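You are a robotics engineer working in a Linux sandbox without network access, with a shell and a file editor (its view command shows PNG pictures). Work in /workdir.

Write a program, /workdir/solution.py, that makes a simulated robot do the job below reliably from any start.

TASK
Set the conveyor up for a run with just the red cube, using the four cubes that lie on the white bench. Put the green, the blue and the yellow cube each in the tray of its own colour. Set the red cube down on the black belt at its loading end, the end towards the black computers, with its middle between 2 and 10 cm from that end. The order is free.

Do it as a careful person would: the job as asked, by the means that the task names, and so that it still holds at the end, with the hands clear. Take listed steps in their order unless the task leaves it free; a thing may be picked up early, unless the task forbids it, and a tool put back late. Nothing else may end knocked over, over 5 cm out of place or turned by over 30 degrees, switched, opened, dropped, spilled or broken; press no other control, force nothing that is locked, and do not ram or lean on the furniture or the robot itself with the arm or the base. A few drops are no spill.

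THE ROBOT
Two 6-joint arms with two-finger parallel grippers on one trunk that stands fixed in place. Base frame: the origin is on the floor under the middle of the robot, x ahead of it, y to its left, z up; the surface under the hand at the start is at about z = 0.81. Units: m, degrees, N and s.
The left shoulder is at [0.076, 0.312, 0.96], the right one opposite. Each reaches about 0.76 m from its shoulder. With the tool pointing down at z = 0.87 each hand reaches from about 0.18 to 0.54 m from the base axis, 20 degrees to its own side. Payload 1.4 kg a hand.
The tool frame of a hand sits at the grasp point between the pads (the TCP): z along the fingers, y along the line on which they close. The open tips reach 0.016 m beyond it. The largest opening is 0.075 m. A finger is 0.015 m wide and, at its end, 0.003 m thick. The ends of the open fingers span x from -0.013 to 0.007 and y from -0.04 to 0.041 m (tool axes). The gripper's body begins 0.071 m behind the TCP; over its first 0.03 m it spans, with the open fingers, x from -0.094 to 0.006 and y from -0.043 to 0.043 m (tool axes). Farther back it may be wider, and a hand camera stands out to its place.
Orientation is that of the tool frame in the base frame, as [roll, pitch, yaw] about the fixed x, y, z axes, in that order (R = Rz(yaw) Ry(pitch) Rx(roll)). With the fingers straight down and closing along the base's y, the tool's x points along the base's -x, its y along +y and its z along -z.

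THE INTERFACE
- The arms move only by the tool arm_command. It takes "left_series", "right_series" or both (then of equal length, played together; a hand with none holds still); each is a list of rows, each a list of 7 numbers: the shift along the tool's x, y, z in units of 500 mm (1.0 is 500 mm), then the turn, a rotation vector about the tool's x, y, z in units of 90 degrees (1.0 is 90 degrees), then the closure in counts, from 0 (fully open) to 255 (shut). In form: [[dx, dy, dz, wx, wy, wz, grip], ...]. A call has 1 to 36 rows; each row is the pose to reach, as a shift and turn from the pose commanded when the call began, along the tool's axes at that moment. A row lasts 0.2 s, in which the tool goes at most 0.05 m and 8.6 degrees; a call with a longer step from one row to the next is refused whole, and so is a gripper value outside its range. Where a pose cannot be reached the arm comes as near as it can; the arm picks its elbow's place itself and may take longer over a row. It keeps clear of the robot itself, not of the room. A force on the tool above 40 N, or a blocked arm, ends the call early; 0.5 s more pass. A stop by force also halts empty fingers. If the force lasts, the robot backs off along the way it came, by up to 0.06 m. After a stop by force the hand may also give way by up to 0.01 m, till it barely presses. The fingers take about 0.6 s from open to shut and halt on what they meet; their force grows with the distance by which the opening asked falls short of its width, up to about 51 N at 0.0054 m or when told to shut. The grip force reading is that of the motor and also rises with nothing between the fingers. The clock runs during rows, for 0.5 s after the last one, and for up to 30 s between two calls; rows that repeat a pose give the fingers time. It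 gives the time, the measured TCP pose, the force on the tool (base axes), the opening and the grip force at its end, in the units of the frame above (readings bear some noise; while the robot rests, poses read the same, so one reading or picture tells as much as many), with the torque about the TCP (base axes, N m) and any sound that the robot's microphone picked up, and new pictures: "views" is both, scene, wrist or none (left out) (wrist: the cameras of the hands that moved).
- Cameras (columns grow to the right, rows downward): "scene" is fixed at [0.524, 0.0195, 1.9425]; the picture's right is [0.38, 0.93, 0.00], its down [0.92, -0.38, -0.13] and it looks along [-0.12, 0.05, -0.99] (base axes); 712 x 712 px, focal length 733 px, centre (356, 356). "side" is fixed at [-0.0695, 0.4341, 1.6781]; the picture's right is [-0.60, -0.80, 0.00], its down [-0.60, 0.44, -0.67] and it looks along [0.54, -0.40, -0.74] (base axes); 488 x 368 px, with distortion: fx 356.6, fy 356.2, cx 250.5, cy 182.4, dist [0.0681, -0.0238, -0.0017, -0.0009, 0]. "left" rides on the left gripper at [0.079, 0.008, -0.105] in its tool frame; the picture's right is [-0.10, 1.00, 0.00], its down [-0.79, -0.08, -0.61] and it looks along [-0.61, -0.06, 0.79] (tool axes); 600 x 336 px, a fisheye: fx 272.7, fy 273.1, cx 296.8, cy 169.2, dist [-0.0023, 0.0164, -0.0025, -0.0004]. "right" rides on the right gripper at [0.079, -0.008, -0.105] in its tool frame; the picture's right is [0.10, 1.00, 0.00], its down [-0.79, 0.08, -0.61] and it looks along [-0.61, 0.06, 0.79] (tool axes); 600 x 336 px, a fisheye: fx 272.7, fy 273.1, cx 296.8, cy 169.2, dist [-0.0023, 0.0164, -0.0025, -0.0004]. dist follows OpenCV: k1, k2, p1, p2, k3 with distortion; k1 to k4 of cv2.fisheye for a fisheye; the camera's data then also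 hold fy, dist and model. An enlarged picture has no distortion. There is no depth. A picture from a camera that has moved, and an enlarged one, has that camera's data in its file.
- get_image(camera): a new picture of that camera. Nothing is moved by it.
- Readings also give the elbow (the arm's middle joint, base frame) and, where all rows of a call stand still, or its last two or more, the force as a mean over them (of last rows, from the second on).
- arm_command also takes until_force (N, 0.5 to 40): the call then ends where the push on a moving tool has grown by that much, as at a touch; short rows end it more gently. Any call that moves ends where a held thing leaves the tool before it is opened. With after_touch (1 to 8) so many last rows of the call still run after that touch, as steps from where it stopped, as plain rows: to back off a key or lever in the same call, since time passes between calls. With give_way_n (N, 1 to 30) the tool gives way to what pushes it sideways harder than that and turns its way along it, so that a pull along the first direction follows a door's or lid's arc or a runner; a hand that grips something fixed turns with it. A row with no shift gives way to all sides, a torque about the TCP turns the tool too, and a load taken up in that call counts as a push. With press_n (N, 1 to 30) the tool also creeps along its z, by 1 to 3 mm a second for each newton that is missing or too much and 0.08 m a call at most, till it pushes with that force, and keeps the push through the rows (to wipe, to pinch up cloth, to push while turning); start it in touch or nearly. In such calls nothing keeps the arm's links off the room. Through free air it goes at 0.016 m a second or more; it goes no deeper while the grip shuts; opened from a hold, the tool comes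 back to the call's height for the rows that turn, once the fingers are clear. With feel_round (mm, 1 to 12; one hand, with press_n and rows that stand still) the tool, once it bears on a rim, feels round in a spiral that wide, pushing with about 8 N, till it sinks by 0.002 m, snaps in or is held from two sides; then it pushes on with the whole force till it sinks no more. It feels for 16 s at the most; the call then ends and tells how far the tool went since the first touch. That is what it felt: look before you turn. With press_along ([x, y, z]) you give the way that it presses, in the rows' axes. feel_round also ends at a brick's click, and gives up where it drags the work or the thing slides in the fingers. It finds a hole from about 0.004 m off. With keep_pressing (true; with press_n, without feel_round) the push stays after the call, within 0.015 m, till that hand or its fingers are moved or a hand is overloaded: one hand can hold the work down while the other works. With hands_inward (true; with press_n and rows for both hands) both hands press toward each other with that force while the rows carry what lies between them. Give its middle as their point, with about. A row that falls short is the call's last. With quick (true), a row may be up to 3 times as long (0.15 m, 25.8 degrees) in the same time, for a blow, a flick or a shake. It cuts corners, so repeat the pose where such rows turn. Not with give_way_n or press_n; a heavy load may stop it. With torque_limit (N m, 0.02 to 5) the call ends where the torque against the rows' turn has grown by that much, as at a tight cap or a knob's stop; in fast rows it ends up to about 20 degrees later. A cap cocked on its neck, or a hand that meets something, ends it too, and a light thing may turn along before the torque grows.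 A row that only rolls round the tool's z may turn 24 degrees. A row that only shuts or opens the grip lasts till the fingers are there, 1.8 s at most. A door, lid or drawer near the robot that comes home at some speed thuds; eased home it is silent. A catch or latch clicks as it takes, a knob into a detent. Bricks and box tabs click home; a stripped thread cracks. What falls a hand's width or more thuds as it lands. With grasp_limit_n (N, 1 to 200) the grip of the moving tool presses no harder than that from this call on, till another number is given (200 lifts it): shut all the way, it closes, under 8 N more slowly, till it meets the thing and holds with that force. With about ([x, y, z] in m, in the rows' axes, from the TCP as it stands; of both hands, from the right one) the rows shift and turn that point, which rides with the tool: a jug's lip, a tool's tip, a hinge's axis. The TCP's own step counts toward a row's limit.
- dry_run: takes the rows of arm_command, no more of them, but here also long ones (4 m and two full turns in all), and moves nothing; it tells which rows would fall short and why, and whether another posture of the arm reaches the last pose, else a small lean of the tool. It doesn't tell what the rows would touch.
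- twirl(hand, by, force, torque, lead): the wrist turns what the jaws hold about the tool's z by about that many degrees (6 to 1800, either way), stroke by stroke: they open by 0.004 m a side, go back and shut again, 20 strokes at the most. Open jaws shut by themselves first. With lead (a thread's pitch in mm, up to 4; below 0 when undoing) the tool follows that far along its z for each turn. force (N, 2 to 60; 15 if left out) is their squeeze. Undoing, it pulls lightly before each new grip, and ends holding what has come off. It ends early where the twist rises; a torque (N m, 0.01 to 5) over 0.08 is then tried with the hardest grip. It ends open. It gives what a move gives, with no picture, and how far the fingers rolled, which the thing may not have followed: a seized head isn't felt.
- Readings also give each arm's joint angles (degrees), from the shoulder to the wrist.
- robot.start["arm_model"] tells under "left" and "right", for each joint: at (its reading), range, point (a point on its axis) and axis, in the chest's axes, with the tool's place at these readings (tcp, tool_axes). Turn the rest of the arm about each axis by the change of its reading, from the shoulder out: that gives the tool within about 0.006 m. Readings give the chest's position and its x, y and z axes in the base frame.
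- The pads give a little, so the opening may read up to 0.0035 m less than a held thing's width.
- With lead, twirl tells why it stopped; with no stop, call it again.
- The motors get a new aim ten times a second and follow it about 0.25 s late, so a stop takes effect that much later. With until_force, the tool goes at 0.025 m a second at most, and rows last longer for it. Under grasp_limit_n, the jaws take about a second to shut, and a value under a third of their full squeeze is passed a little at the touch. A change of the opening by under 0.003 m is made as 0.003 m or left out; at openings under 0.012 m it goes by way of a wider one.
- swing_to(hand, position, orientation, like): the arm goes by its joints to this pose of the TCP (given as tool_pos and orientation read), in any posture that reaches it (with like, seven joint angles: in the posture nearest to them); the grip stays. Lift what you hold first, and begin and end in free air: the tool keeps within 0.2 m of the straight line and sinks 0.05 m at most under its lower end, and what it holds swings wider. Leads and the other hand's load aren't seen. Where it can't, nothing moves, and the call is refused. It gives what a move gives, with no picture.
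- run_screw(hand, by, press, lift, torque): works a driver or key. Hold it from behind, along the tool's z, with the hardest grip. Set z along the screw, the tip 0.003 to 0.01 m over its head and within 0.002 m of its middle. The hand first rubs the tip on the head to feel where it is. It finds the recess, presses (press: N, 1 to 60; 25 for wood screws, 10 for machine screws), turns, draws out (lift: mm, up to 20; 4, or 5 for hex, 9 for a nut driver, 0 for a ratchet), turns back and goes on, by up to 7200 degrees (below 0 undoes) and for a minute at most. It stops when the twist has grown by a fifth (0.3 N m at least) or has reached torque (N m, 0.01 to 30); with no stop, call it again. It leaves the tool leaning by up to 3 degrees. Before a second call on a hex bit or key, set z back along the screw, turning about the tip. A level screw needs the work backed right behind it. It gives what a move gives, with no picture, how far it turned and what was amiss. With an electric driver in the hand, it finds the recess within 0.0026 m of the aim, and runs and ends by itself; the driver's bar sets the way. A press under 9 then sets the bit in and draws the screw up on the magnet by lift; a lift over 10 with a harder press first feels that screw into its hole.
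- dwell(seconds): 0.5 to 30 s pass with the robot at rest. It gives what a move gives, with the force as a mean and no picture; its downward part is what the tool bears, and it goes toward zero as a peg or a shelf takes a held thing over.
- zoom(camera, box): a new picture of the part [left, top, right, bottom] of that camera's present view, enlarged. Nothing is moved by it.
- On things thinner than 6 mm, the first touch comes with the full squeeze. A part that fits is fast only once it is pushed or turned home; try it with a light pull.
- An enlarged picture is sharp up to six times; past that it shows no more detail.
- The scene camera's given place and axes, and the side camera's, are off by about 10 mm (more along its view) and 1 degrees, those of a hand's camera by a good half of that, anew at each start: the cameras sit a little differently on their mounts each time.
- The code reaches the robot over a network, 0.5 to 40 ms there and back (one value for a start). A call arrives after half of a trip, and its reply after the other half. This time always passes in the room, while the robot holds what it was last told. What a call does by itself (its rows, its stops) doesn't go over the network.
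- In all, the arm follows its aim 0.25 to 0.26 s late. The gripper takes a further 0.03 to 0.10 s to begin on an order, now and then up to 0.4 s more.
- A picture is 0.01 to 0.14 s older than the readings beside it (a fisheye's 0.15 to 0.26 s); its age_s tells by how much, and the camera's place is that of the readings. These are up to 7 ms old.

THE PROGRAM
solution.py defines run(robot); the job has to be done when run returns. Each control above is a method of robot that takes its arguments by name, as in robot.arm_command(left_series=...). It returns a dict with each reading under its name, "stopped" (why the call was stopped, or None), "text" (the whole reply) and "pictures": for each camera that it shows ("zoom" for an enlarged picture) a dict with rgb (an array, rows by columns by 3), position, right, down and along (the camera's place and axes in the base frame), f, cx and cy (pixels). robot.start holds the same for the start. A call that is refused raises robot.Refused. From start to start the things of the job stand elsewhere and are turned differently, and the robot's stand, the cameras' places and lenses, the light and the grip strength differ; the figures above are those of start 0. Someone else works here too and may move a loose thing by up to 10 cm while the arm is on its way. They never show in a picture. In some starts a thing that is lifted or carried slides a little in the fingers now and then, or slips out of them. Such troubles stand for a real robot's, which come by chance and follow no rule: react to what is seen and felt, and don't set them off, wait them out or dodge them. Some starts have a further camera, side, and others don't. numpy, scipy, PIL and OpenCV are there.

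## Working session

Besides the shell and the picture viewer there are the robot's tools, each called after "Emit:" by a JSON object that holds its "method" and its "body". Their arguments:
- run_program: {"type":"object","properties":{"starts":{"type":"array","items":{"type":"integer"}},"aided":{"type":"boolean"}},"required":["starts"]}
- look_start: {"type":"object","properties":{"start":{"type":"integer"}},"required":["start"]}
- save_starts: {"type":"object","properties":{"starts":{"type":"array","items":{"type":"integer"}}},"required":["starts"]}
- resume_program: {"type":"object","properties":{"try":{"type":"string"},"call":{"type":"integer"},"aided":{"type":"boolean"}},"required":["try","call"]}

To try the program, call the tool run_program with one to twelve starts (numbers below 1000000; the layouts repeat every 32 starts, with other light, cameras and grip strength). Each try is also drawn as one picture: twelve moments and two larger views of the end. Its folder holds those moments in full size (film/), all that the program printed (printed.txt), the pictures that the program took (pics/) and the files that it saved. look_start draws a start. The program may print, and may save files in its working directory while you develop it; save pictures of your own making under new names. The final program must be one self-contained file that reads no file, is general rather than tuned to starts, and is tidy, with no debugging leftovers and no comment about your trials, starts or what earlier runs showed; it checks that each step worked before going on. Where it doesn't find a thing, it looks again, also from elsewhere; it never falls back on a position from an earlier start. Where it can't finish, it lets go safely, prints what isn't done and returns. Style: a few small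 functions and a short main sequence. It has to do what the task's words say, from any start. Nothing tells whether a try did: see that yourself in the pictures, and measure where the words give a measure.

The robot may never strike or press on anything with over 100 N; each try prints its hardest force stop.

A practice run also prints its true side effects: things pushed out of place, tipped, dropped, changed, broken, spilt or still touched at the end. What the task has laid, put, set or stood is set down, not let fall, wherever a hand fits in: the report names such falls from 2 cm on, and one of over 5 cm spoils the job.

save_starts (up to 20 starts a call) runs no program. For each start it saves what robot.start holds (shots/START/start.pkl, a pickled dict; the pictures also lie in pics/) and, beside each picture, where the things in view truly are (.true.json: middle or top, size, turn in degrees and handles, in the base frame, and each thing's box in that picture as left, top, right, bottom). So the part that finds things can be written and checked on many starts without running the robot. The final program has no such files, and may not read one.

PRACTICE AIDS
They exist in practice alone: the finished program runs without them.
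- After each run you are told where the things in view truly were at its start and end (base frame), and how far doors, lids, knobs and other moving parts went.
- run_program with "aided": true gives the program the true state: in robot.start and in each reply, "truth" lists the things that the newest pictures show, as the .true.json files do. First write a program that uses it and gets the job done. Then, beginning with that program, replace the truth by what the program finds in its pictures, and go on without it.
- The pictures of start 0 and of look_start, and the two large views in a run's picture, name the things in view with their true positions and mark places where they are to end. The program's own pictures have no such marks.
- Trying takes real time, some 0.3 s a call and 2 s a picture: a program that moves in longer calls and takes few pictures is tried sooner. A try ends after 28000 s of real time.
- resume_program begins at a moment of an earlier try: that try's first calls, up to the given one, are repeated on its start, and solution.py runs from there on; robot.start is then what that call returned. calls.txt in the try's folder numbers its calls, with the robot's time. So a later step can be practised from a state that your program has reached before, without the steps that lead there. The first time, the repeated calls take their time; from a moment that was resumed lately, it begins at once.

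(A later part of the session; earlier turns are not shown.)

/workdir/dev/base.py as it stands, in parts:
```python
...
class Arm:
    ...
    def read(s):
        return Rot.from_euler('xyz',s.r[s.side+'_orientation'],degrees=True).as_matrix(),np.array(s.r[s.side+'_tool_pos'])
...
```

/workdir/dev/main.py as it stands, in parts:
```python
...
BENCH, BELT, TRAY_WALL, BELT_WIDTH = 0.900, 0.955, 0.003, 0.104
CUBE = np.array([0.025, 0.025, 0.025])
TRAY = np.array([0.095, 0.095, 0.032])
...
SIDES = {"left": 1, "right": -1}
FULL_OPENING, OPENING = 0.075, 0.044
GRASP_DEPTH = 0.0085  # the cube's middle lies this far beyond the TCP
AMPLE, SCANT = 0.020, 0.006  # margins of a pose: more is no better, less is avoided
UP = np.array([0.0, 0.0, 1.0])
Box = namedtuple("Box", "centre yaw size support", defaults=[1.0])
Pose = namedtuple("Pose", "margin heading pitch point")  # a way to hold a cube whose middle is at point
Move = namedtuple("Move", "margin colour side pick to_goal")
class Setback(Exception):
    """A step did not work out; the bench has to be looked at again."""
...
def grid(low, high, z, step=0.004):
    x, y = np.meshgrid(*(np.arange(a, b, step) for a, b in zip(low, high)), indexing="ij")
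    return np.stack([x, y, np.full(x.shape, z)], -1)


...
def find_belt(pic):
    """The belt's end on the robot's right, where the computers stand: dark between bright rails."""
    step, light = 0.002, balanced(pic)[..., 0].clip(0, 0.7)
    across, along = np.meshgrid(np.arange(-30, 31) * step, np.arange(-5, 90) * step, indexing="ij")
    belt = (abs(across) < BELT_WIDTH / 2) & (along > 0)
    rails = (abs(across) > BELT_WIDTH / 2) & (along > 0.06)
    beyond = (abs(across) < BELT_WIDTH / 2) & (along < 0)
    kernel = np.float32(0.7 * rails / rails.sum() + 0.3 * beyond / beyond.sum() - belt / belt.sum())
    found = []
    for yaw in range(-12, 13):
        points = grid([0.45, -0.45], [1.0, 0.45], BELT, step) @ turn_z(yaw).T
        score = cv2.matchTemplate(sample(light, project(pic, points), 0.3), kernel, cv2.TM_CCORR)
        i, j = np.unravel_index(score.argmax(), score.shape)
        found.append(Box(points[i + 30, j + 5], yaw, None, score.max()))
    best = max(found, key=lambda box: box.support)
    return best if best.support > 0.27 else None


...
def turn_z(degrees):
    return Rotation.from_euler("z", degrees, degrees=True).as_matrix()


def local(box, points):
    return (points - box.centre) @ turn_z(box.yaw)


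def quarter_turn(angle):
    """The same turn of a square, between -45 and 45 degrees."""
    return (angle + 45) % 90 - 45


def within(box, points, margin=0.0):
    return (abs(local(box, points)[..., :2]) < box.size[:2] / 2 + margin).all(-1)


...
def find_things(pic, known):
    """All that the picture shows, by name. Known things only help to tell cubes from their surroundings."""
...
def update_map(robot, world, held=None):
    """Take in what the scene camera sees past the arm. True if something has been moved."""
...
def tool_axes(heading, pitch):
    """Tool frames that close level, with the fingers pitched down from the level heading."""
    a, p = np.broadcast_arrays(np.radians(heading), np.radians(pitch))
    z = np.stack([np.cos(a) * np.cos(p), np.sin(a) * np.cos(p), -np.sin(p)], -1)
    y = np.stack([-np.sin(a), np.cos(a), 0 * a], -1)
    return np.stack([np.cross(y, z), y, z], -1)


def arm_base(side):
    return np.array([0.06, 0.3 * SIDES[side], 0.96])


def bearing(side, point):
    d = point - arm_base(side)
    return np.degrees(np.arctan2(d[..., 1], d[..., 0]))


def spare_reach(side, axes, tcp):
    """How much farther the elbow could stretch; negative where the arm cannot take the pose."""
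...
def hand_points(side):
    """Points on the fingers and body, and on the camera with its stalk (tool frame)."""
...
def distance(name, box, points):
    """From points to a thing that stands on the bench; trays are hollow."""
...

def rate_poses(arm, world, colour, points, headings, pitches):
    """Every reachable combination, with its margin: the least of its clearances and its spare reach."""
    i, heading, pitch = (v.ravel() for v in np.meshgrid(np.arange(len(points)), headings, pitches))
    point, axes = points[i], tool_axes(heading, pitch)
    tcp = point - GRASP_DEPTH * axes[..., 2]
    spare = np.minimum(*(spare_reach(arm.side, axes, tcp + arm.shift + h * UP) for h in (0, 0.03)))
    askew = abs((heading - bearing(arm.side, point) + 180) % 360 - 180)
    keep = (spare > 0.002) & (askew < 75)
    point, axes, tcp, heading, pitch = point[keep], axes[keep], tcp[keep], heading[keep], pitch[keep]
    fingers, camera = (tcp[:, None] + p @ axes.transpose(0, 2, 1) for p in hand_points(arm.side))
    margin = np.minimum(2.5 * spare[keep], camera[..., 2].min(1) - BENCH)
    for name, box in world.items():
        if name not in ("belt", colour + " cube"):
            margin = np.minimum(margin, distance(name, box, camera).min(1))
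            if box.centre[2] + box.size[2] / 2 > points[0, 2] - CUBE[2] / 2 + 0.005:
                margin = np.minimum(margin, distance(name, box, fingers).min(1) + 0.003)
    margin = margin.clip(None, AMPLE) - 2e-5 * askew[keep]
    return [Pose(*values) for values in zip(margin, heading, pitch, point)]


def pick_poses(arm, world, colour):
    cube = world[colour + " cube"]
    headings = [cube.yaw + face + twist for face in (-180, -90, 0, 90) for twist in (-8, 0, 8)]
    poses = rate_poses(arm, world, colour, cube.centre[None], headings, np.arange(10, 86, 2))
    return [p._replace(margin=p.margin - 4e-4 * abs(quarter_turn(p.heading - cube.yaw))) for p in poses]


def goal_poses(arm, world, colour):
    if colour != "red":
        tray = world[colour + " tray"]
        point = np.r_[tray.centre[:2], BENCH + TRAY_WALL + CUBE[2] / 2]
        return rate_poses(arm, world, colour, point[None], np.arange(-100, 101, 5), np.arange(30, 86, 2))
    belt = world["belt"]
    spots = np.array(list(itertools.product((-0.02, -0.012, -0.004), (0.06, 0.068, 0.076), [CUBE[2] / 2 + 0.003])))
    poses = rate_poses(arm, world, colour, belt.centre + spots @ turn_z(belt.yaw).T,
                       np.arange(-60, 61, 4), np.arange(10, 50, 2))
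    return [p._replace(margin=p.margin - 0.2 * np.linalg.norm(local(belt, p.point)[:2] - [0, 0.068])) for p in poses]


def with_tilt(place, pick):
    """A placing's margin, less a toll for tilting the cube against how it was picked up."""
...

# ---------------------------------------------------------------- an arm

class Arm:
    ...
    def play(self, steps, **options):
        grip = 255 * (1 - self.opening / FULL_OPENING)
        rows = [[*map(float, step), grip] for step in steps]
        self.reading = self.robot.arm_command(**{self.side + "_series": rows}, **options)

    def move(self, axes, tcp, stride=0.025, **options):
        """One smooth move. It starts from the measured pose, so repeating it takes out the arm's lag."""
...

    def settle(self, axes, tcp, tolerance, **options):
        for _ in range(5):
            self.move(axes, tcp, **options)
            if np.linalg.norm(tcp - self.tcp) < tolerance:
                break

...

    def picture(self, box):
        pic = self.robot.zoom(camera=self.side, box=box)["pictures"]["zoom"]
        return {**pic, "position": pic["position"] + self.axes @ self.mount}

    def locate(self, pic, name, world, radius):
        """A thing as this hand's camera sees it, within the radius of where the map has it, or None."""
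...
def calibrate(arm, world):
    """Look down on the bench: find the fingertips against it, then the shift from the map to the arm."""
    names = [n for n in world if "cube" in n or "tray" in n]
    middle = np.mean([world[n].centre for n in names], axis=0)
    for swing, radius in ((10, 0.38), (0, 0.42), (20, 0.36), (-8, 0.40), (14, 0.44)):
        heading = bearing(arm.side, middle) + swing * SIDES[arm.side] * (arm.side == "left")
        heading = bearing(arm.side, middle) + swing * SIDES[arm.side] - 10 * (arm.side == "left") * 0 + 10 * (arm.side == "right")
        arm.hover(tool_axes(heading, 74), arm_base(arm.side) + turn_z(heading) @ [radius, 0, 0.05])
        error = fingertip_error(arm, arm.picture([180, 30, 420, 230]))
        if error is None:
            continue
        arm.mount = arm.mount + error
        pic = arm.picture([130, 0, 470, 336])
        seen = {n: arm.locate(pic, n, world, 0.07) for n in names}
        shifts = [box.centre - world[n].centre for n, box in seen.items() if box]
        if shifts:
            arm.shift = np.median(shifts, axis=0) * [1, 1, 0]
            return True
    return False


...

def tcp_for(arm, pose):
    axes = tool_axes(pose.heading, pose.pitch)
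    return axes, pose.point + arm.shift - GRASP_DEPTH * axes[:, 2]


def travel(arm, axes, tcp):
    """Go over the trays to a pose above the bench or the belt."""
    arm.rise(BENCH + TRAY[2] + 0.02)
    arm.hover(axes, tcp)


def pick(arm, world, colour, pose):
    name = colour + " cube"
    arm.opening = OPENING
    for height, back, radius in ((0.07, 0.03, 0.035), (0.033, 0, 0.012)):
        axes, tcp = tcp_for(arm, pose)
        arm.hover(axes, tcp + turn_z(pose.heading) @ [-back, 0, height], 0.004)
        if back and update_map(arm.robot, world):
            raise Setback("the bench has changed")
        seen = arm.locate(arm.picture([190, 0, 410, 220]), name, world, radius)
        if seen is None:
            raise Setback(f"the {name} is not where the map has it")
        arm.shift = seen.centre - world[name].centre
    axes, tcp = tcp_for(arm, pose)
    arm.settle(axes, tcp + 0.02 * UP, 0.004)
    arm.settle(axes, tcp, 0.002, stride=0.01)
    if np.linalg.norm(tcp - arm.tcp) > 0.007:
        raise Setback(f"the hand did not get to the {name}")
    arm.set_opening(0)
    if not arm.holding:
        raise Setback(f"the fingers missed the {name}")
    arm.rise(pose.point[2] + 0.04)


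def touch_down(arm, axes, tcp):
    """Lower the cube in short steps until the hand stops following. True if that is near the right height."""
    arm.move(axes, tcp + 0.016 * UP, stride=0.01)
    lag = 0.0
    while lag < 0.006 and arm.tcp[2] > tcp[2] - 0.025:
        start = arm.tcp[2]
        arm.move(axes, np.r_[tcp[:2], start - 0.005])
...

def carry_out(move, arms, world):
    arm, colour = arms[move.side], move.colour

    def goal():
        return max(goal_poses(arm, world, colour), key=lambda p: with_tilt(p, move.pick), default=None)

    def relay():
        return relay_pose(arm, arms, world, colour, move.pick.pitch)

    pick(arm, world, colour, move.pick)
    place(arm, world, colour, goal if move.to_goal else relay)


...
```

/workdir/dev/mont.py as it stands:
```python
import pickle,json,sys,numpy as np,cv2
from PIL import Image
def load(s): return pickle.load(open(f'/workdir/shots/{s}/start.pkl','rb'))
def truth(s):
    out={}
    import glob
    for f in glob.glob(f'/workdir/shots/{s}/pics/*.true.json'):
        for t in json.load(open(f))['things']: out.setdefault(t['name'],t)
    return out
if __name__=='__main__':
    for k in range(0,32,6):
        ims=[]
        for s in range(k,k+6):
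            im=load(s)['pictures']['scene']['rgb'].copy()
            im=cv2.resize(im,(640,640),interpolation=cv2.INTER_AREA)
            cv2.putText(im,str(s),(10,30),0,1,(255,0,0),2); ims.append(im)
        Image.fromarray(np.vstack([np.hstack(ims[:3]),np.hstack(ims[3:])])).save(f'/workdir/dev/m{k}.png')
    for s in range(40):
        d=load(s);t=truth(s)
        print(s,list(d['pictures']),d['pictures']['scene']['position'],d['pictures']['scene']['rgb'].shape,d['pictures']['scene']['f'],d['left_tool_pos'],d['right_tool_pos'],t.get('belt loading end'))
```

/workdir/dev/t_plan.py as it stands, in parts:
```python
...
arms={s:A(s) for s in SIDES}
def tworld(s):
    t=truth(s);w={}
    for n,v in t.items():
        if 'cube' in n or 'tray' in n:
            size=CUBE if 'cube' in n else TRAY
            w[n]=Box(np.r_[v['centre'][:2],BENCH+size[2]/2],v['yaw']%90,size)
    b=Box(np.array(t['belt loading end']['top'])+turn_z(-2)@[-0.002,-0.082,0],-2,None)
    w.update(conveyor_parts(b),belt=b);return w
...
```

```bash
cd /workdir/dev && python3 - <<'E'
import re
s=open('main.py').read()
s=s.replace('''    beyond = (abs(across) < BELT_WIDTH / 2) & (along < 0)
    kernel = np.float32(0.7 * rails / rails.sum() + 0.3 * beyond / beyond.sum() - belt / belt.sum())
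''','''    end = (abs(across) < BELT_WIDTH / 2) * (abs(along) < 0.011) * -np.sign(along)
    kernel = np.float32(0.7 * (rails / rails.sum() - belt / belt.sum()) + 0.6 * end / abs(end).sum())
''')
a=s.index('def rate_poses');b=s.index('# ---------------------------------------------------------------- an arm')
s=s[:a]+'''def rate_poses(arm, world, colour, points, headings, pitches):
    """Every reachable combination, with its margin: the least of its clearances and its spare reach."""
    i, heading, pitch = (v.ravel() for v in np.meshgrid(np.arange(len(points)), headings, pitches))
    point, axes = points[i], tool_axes(heading, pitch)
    tcp = point - GRASP_DEPTH * axes[..., 2]
    spare = spare_reach(arm.side, axes, tcp + arm.shift)
    askew = abs((heading - bearing(arm.side, point) + 180) % 360 - 180)
    keep = (spare > 0.003) & (askew < 75)
    point, axes, tcp, heading, pitch, spare, askew = (v[keep] for v in (point, axes, tcp, heading, pitch, spare, askew))
    fingers, camera = (tcp[:, None] + p @ axes.transpose(0, 2, 1) for p in hand_points(arm.side))
    margin = np.minimum(0.006 + 1.2 * spare, camera[..., 2].min(1) - BENCH)
    for name, box in world.items():
        if name not in ("belt", colour + " cube"):
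            margin = np.minimum(margin, distance(name, box, camera).min(1))
            if box.centre[2] + box.size[2] / 2 > points[0, 2] - CUBE[2] / 2 + 0.005:
                margin = np.minimum(margin, distance(name, box, fingers).min(1) + 0.003)
    return [Pose(*values) for values in zip(margin.clip(None, AMPLE) - 2e-5 * askew, heading, pitch, point)]


def pick_poses(arm, world, colour):
    cube = world[colour + " cube"]
    headings = [cube.yaw + face + twist for face in (-180, -90, 0, 90) for twist in (-8, 0, 8)]
    poses = rate_poses(arm, world, colour, cube.centre[None], headings, np.arange(10, 86, 2))
    return [p._replace(margin=p.margin - 4e-4 * abs(quarter_turn(p.heading - cube.yaw))) for p in poses]


def goal_poses(arm, world, colour):
    if colour != "red":
        point = np.r_[world[colour + " tray"].centre[:2], BENCH + TRAY_WALL + CUBE[2] / 2]
        return rate_poses(arm, world, colour, point[None], np.arange(-100, 101, 5), np.arange(30, 86, 2))
    belt = world["belt"]
    spots = np.array(list(itertools.product((-0.025, -0.018, -0.011), (0.058, 0.066, 0.074), [CUBE[2] / 2 + 0.003])))
    poses = rate_poses(arm, world, colour, belt.centre + spots @ turn_z(belt.yaw).T,
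                       np.arange(-60, 61, 4), np.arange(10, 50))
    return [p._replace(margin=p.margin - 0.2 * np.linalg.norm(local(belt, p.point)[:2] - [-0.011, 0.066])) for p in poses]


def with_tilt(place, pick):
    """A placing's margin, less a toll for tilting the cube against how it was picked up."""
    tilt = abs(place.pitch - pick.pitch)
    return place.margin - 1e-4 * tilt - (tilt > 32)


def best_per_pitch(poses):
    return list({p.pitch: p for p in sorted(poses, key=lambda p: p.margin)}.values())


def direct_move(arm, world, colour, goals):
    moves = [Move(-1, colour, arm.side, None, True)]
    for pick, place in itertools.product(best_per_pitch(pick_poses(arm, world, colour)), goals):
        tight, easy = sorted((pick.margin, with_tilt(place, pick)))
        moves.append(Move(0.8 * tight + 0.2 * easy + 1e-5 * pick.pitch, colour, arm.side, pick, True))
    return max(moves, key=lambda m: m.margin)


def bench_poses(arm, world, colour, pitch):
    """Ways to set a cube down on the free bench in front of the conveyor."""
    spots = grid([-0.26, -0.06], [-0.13, 0.34], BENCH + CUBE[2] / 2 - BELT, 0.04).reshape(-1, 3)
    spots = world["belt"].centre + spots @ turn_z(world["belt"].yaw).T
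    for name, box in world.items():
        if name not in ("belt", colour + " cube"):
            spots = spots[~within(box, spots, 0.03)]
    return rate_poses(arm, world, colour, spots, np.arange(-60, 61, 20), [pitch]) if len(spots) else []


def relay_pose(arm, arms, world, colour, pitch):
    """The place on the bench from which the cube can best be taken on to its goal, or None."""
    goals = {a: best_per_pitch(goal_poses(a, world, colour)) for a in arms.values()}
    rated = []
    for pose in bench_poses(arm, world, colour, pitch):
        if pose.margin > SCANT:
            after = {**world, colour + " cube": Box(pose.point, pose.heading % 90, CUBE)}
            onward = max(direct_move(a, after, colour, goals[a]).margin if goals[a] else -1 for a in goals)
            rated.append(pose._replace(margin=min(pose.margin, onward) + 0.01 * pose.margin))
    return max(rated, key=lambda p: p.margin, default=None)


def plan(arms, world, colours):
    """The move with the widest margin: straight to a goal if that will do, else to a handier place first."""
    options = list(itertools.product(colours, arms.values()))
    moves = [direct_move(arm, world, c, best_per_pitch(goal_poses(arm, world, c))) for c, arm in options]
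    if max(m.margin for m in moves) < SCANT:
        for colour, arm in options:
            pick = max(pick_poses(arm, world, colour), key=lambda p: p.margin + 1e-5 * p.pitch, default=None)
            place = pick and relay_pose(arm, arms, world, colour, pick.pitch)
            if place:
                moves.append(Move(min(pick.margin, place.margin) - SCANT / 2, colour, arm.side, pick, False))
    best = max(moves, key=lambda m: m.margin)
    return best if best.margin > -0.008 else None


'''+s[b:]
a=s.index('    def settle(');b=s.index('    def picture(')
s=s[:a]+'''    def attitude(self):
        """The tool's present heading and pitch."""
        _, y, z = self.axes.T
        return np.degrees([np.arctan2(-y[0], y[1]), np.arctan2(-z[2], z[0] * y[1] - z[1] * y[0])])

    def feasible(self, heading, pitch, tcp):
        """The tool's axes for a pose, with the fingers lifted towards level as far as the reach demands."""
        axes = tool_axes(heading, pitch - np.arange(0, 25, 0.5))
        spare = spare_reach(self.side, axes, tcp)
        return axes[np.argmax(spare.clip(None, 0.003))]

    def go(self, heading, pitch, tcp, tolerance=0.006, **options):
        for _ in range(5):
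            self.move(self.feasible(heading, pitch, tcp), tcp, **options)
            if np.linalg.norm(tcp - self.tcp) < tolerance:
                break

    def rise(self, height):
        """Go straight up until the fingertips and the camera are above that height."""
        lowest = self.tcp[2] + (np.vstack(hand_points(self.side)) @ self.axes[2]).min()
        if lowest < height:
            self.go(*self.attitude(), self.tcp + (height - lowest) * UP)

    def set_opening(self, opening):
        self.opening = opening
        self.play([np.zeros(6)] * 3)

    def park(self):
        self.rise(BELT + 0.015)
        self.go(60 * SIDES[self.side], 70, np.array([0.2, 0.55 * SIDES[self.side], 1.03]), 0.03)

'''+s[b:]
a=s.index('    for swing, radius in');b=s.index('        error = fingertip_error')
s=s[:a]+'''    for swing, radius in ((8, 0.38), (0, 0.42), (16, 0.36), (-8, 0.40), (12, 0.44)):
        heading = bearing(arm.side, middle) + swing
        arm.go(heading, 74, arm_base(arm.side) + turn_z(heading) @ [radius, 0, 0.05])
'''+s[b:]
a=s.index('def tcp_for');b=s.index('def carry_out')
s=s[:a]+'''def tcp_for(arm, pose):
    return pose.point + arm.shift - GRASP_DEPTH * tool_axes(pose.heading, pose.pitch)[:, 2]


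def go_over(arm, pose, height, tolerance=0.004, back=0.0, **options):
    offset = turn_z(pose.heading) @ [-back, 0, height]
    arm.go(pose.heading, pose.pitch, tcp_for(arm, pose) + offset, tolerance, **options)


def pick(arm, world, colour, pose):
    name = colour + " cube"
    arm.opening = OPENING
    for height, back, radius in ((0.07, 0.03, 0.035), (0.033, 0, 0.012)):
        go_over(arm, pose, height, back=back)
        if back and update_map(arm.robot, world):
            raise Setback("the bench has changed")
        seen = arm.locate(arm.picture([190, 0, 410, 220]), name, world, radius)
        if seen is None:
            raise Setback(f"the {name} is not where the map has it")
        arm.shift = seen.centre - world[name].centre
    go_over(arm, pose, 0.02)
    go_over(arm, pose, 0, 0.002, stride=0.01)
    if np.linalg.norm(tcp_for(arm, pose) - arm.tcp) > 0.007:
        raise Setback(f"the hand did not get to the {name}")
    arm.set_opening(0)
    if not arm.holding:
        raise Setback(f"the fingers missed the {name}")
    arm.rise(pose.point[2] + arm.shift[2] + 0.04)


def touch_down(arm, pose):
    """Lower the cube in short steps until the hand stops following. True if that is near the right height."""
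    tcp = tcp_for(arm, pose)
    go_over(arm, pose, 0.016, tolerance=1, stride=0.01)
    lag = 0.0
    while lag < 0.006 and arm.tcp[2] > tcp[2] - 0.025:
        start = arm.tcp[2]
        go_over(arm, pose, start - 0.005 - tcp[2], tolerance=1)
        lag = max(0.0, lag + 0.004 - (start - arm.tcp[2]))
    return abs(arm.tcp[2] - tcp[2]) < 0.02


def place(arm, world, colour, choose):
    """Carry the held cube to the pose that choose() gives on the current map, and set it down."""
    tray = colour + " tray"
    for _ in range(5):
        pose = choose()
        if pose is None:
            break
        arm.rise(BENCH + TRAY[2] + 0.02 + arm.shift[2])
        go_over(arm, pose, 0.047, 0.006)
        if update_map(arm.robot, world, held=colour + " cube"):
            continue
        if tray in world and within(world[tray], pose.point):
            seen = arm.locate(arm.picture([130, 0, 470, 300]), tray, world, 0.02)
            if seen:
                arm.shift[:2] = (seen.centre - world[tray].centre)[:2]
                go_over(arm, pose, 0.04)
        if touch_down(arm, pose):
            arm.set_opening(OPENING)
            arm.rise(pose.point[2] + arm.shift[2] + 0.035)
            return
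    raise Setback(f"the {colour} cube could not be set down there")


'''+s[b:]
open('main.py','w').write(s)
E
python3 t_plan.py && python3 -c "
from t_plan import *
E=[]
for s in range(40):
    w=find_things(load(s)['pictures']['scene'],{});t=tworld(s)
    miss=[n for n in t if n not in w]
    if miss:print(s,miss)
    if 'belt' not in w:continue
    E.append([*(((w['belt'].centre-t['belt'].centre)-(w['red cube'].centre-t['red cube'].centre))[:2]*1000),w['belt'].yaw,w['belt'].support*100])
np.set_printoptions(precision=0,suppress=True,linewidth=220);print(np.array(E).T)
"
```

```text
0  bl(82:19 82:18) rl(42:18 25:20) yl(80:19 80:17) gr(72:12 70:17) 1.7s
1  rr(42:20 25:20) br(56:20 56:16) yl(54:20 54:16) gr(54:16 54:16) 1.2s
2  rr(42:19 21:20) gr(56:20 56:16) yl(54:16 54:17) bl(58:19 58:16) 1.2s
3  gr(52:20 54:16) yl(66:20 66:16) bl(56:20 56:16) rr(42:19 21:15) 1.1s
4  yl(72:19 72:17) bl(74:19 74:17) gr(58:20 58:16) rr(42:19 20:14) 1.1s
5  rr(48:19 25:20) yl(58:19 58:16) bl(48:16 54:16) gr(64:20 64:16) 1.3s
6  yl(62:19 62:16) bl(52:13 54:16) gl(58:20 58:16) rl(52:15 21:18) 1.2s
7  yl(70:19 70:17) bl(60:20 60:17) gr(48:19 54:16) rr(42:19 21:15) 1.2s
8  bl(68:20 68:17) gr(52:20 54:16) yl(72:15 72:18) rr(42:19 21:15) 1.1s
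9  rr(44:19 33:20) yl(84:19 84:17) gr(68:20 68:17) bl(74:20 74:17) 1.6s
10  yl(64:20 64:16) bl(58:20 58:16) gr(50:19 54:16) rr(52:14 21:15) 1.1s
11  rr(42:20 25:20) gr(64:20 64:17) yl(64:20 64:16) br(60:20 60:16) 1.2s
12  rr(42:19 33:20) yl(78:19 78:18) bl(72:20 72:17) gr(58:20 58:17) 1.5s
13  yl(74:20 74:17) rr(50:18 25:20) gr(58:19 58:16) br(56:20 56:16) 1.3s
14  rr(42:19 25:20) gr(58:20 58:16) yl(58:20 58:16) br(50:20 54:16) 1.2s
15  bl(58:19 58:16) yl(52:14 54:16) rr(46:20 21:15) gl(48:14 38:11) 0.9s
16  rr(42:19 21:20) yl(68:19 68:17) gr(62:20 62:16) bl(56:20 56:16) 1.1s
17  rr(42:19 24:20) bl(50:20 54:16) gr(54:20 54:16) yl(56:16 56:15) 1.1s
18  bl(62:18 62:16) yl(52:16 54:16) gr(44:16 54:16) rr(42:19 21:15) 1.0s
19  rr(42:19 25:20) gr(52:19 54:16) bl(52:20 54:16) yl(54:17 54:15) 1.3s
20  bl(64:20 64:16) yl(64:19 64:16) gl(48:16 54:16) rr(42:19 21:15) 1.1s
21  gl(56:20 56:16) rl(42:19 21:18) yl(68:9 68:16) bl(64:20 64:16) 1.0s
22  gr(54:19 54:16) rr(52:17 21:20) yl(60:19 60:16) bl(54:13 54:16) 1.1s
23  rr(42:18 25:20) gr(58:20 58:17) yl(60:20 60:16) br(50:18 54:15) 1.1s
24  br(58:17 58:16) rr(42:19 23:18) yl(58:19 58:15) gr(62:8 62:16) 0.9s
25  yl(72:19 72:17) bl(70:19 70:17) gl(56:18 56:16) rr(52:15 21:15) 1.1s
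26  gr(68:20 68:17) rr(52:19 25:20) yl(66:19 66:16) bl(54:12 54:16) 1.3s
27  rr(42:19 25:20) yl(64:20 64:16) br(56:16 56:16) gr(54:19 54:16) 1.2s
28  bl(56:17 56:16) yl(58:19 58:16) gr(46:18 54:16) rr(42:16 21:15) 1.1s
29  yl(64:17 64:17) gr(52:19 54:16) bl(52:18 54:16) rr(52:11 21:15) 1.1s
30  rr(42:20 25:20) yl(68:19 68:17) gr(56:19 56:16) br(48:20 54:15) 1.2s
31  bl(60:20 60:16) yl(64:19 64:16) gr(44:16 54:15) rl(40:8 21:18) 1.1s
23 ['yellow cube', 'blue cube', 'green cube']
[[  -2.   -0.    1.   -3.   -0.   -1.   -0.   -2.    1.    0.   -2.    9.    0.    1.    0.   -0.   -3.   -3.   -4.    1.    0.   -3.   -6. -261.    4.    1.   -2.   -0.   -2.    1.   -0.   -3.   -2.   -0.   -6.    3.
    -1.   -5.   -1.   -1.]
 [   3.   -3.   -6.   -1.    5.   -9.   -7.    2.   -5.   -4.    0.   -2.   -4.    3.    4.   -3.   -2.   -3.    3.    4.    4.   -2.    5.  145.   -1.    5.    1.   -6.   -9.    2.   -2.   -4.    2.    1.   -3.   -0.
    -3.   -4.    1.   -1.]
 [  -1.   -2.   -2.   -3.   -2.   -3.   -2.   -3.   -2.   -3.   -3.   -3.   -2.   -3.   -2.   -3.   -2.   -3.   -3.   -2.   -1.   -3.   -2.   -3.   -4.   -2.   -3.   -3.   -4.   -2.   -3.   -3.   -3.   -3.   -2.   -2.
    -2.   -4.   -2.   -2.]
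 [  42.   43.   40.   42.   35.   37.   38.   39.   38.   40.   40.   37.   40.   40.   39.   37.   39.   38.   41.   37.   38.   41.   40.   36.   38.   39.   38.   40.   35.   39.   44.   42.   39.   41.   41.   42.
    40.   38.   44.   41.]]
```

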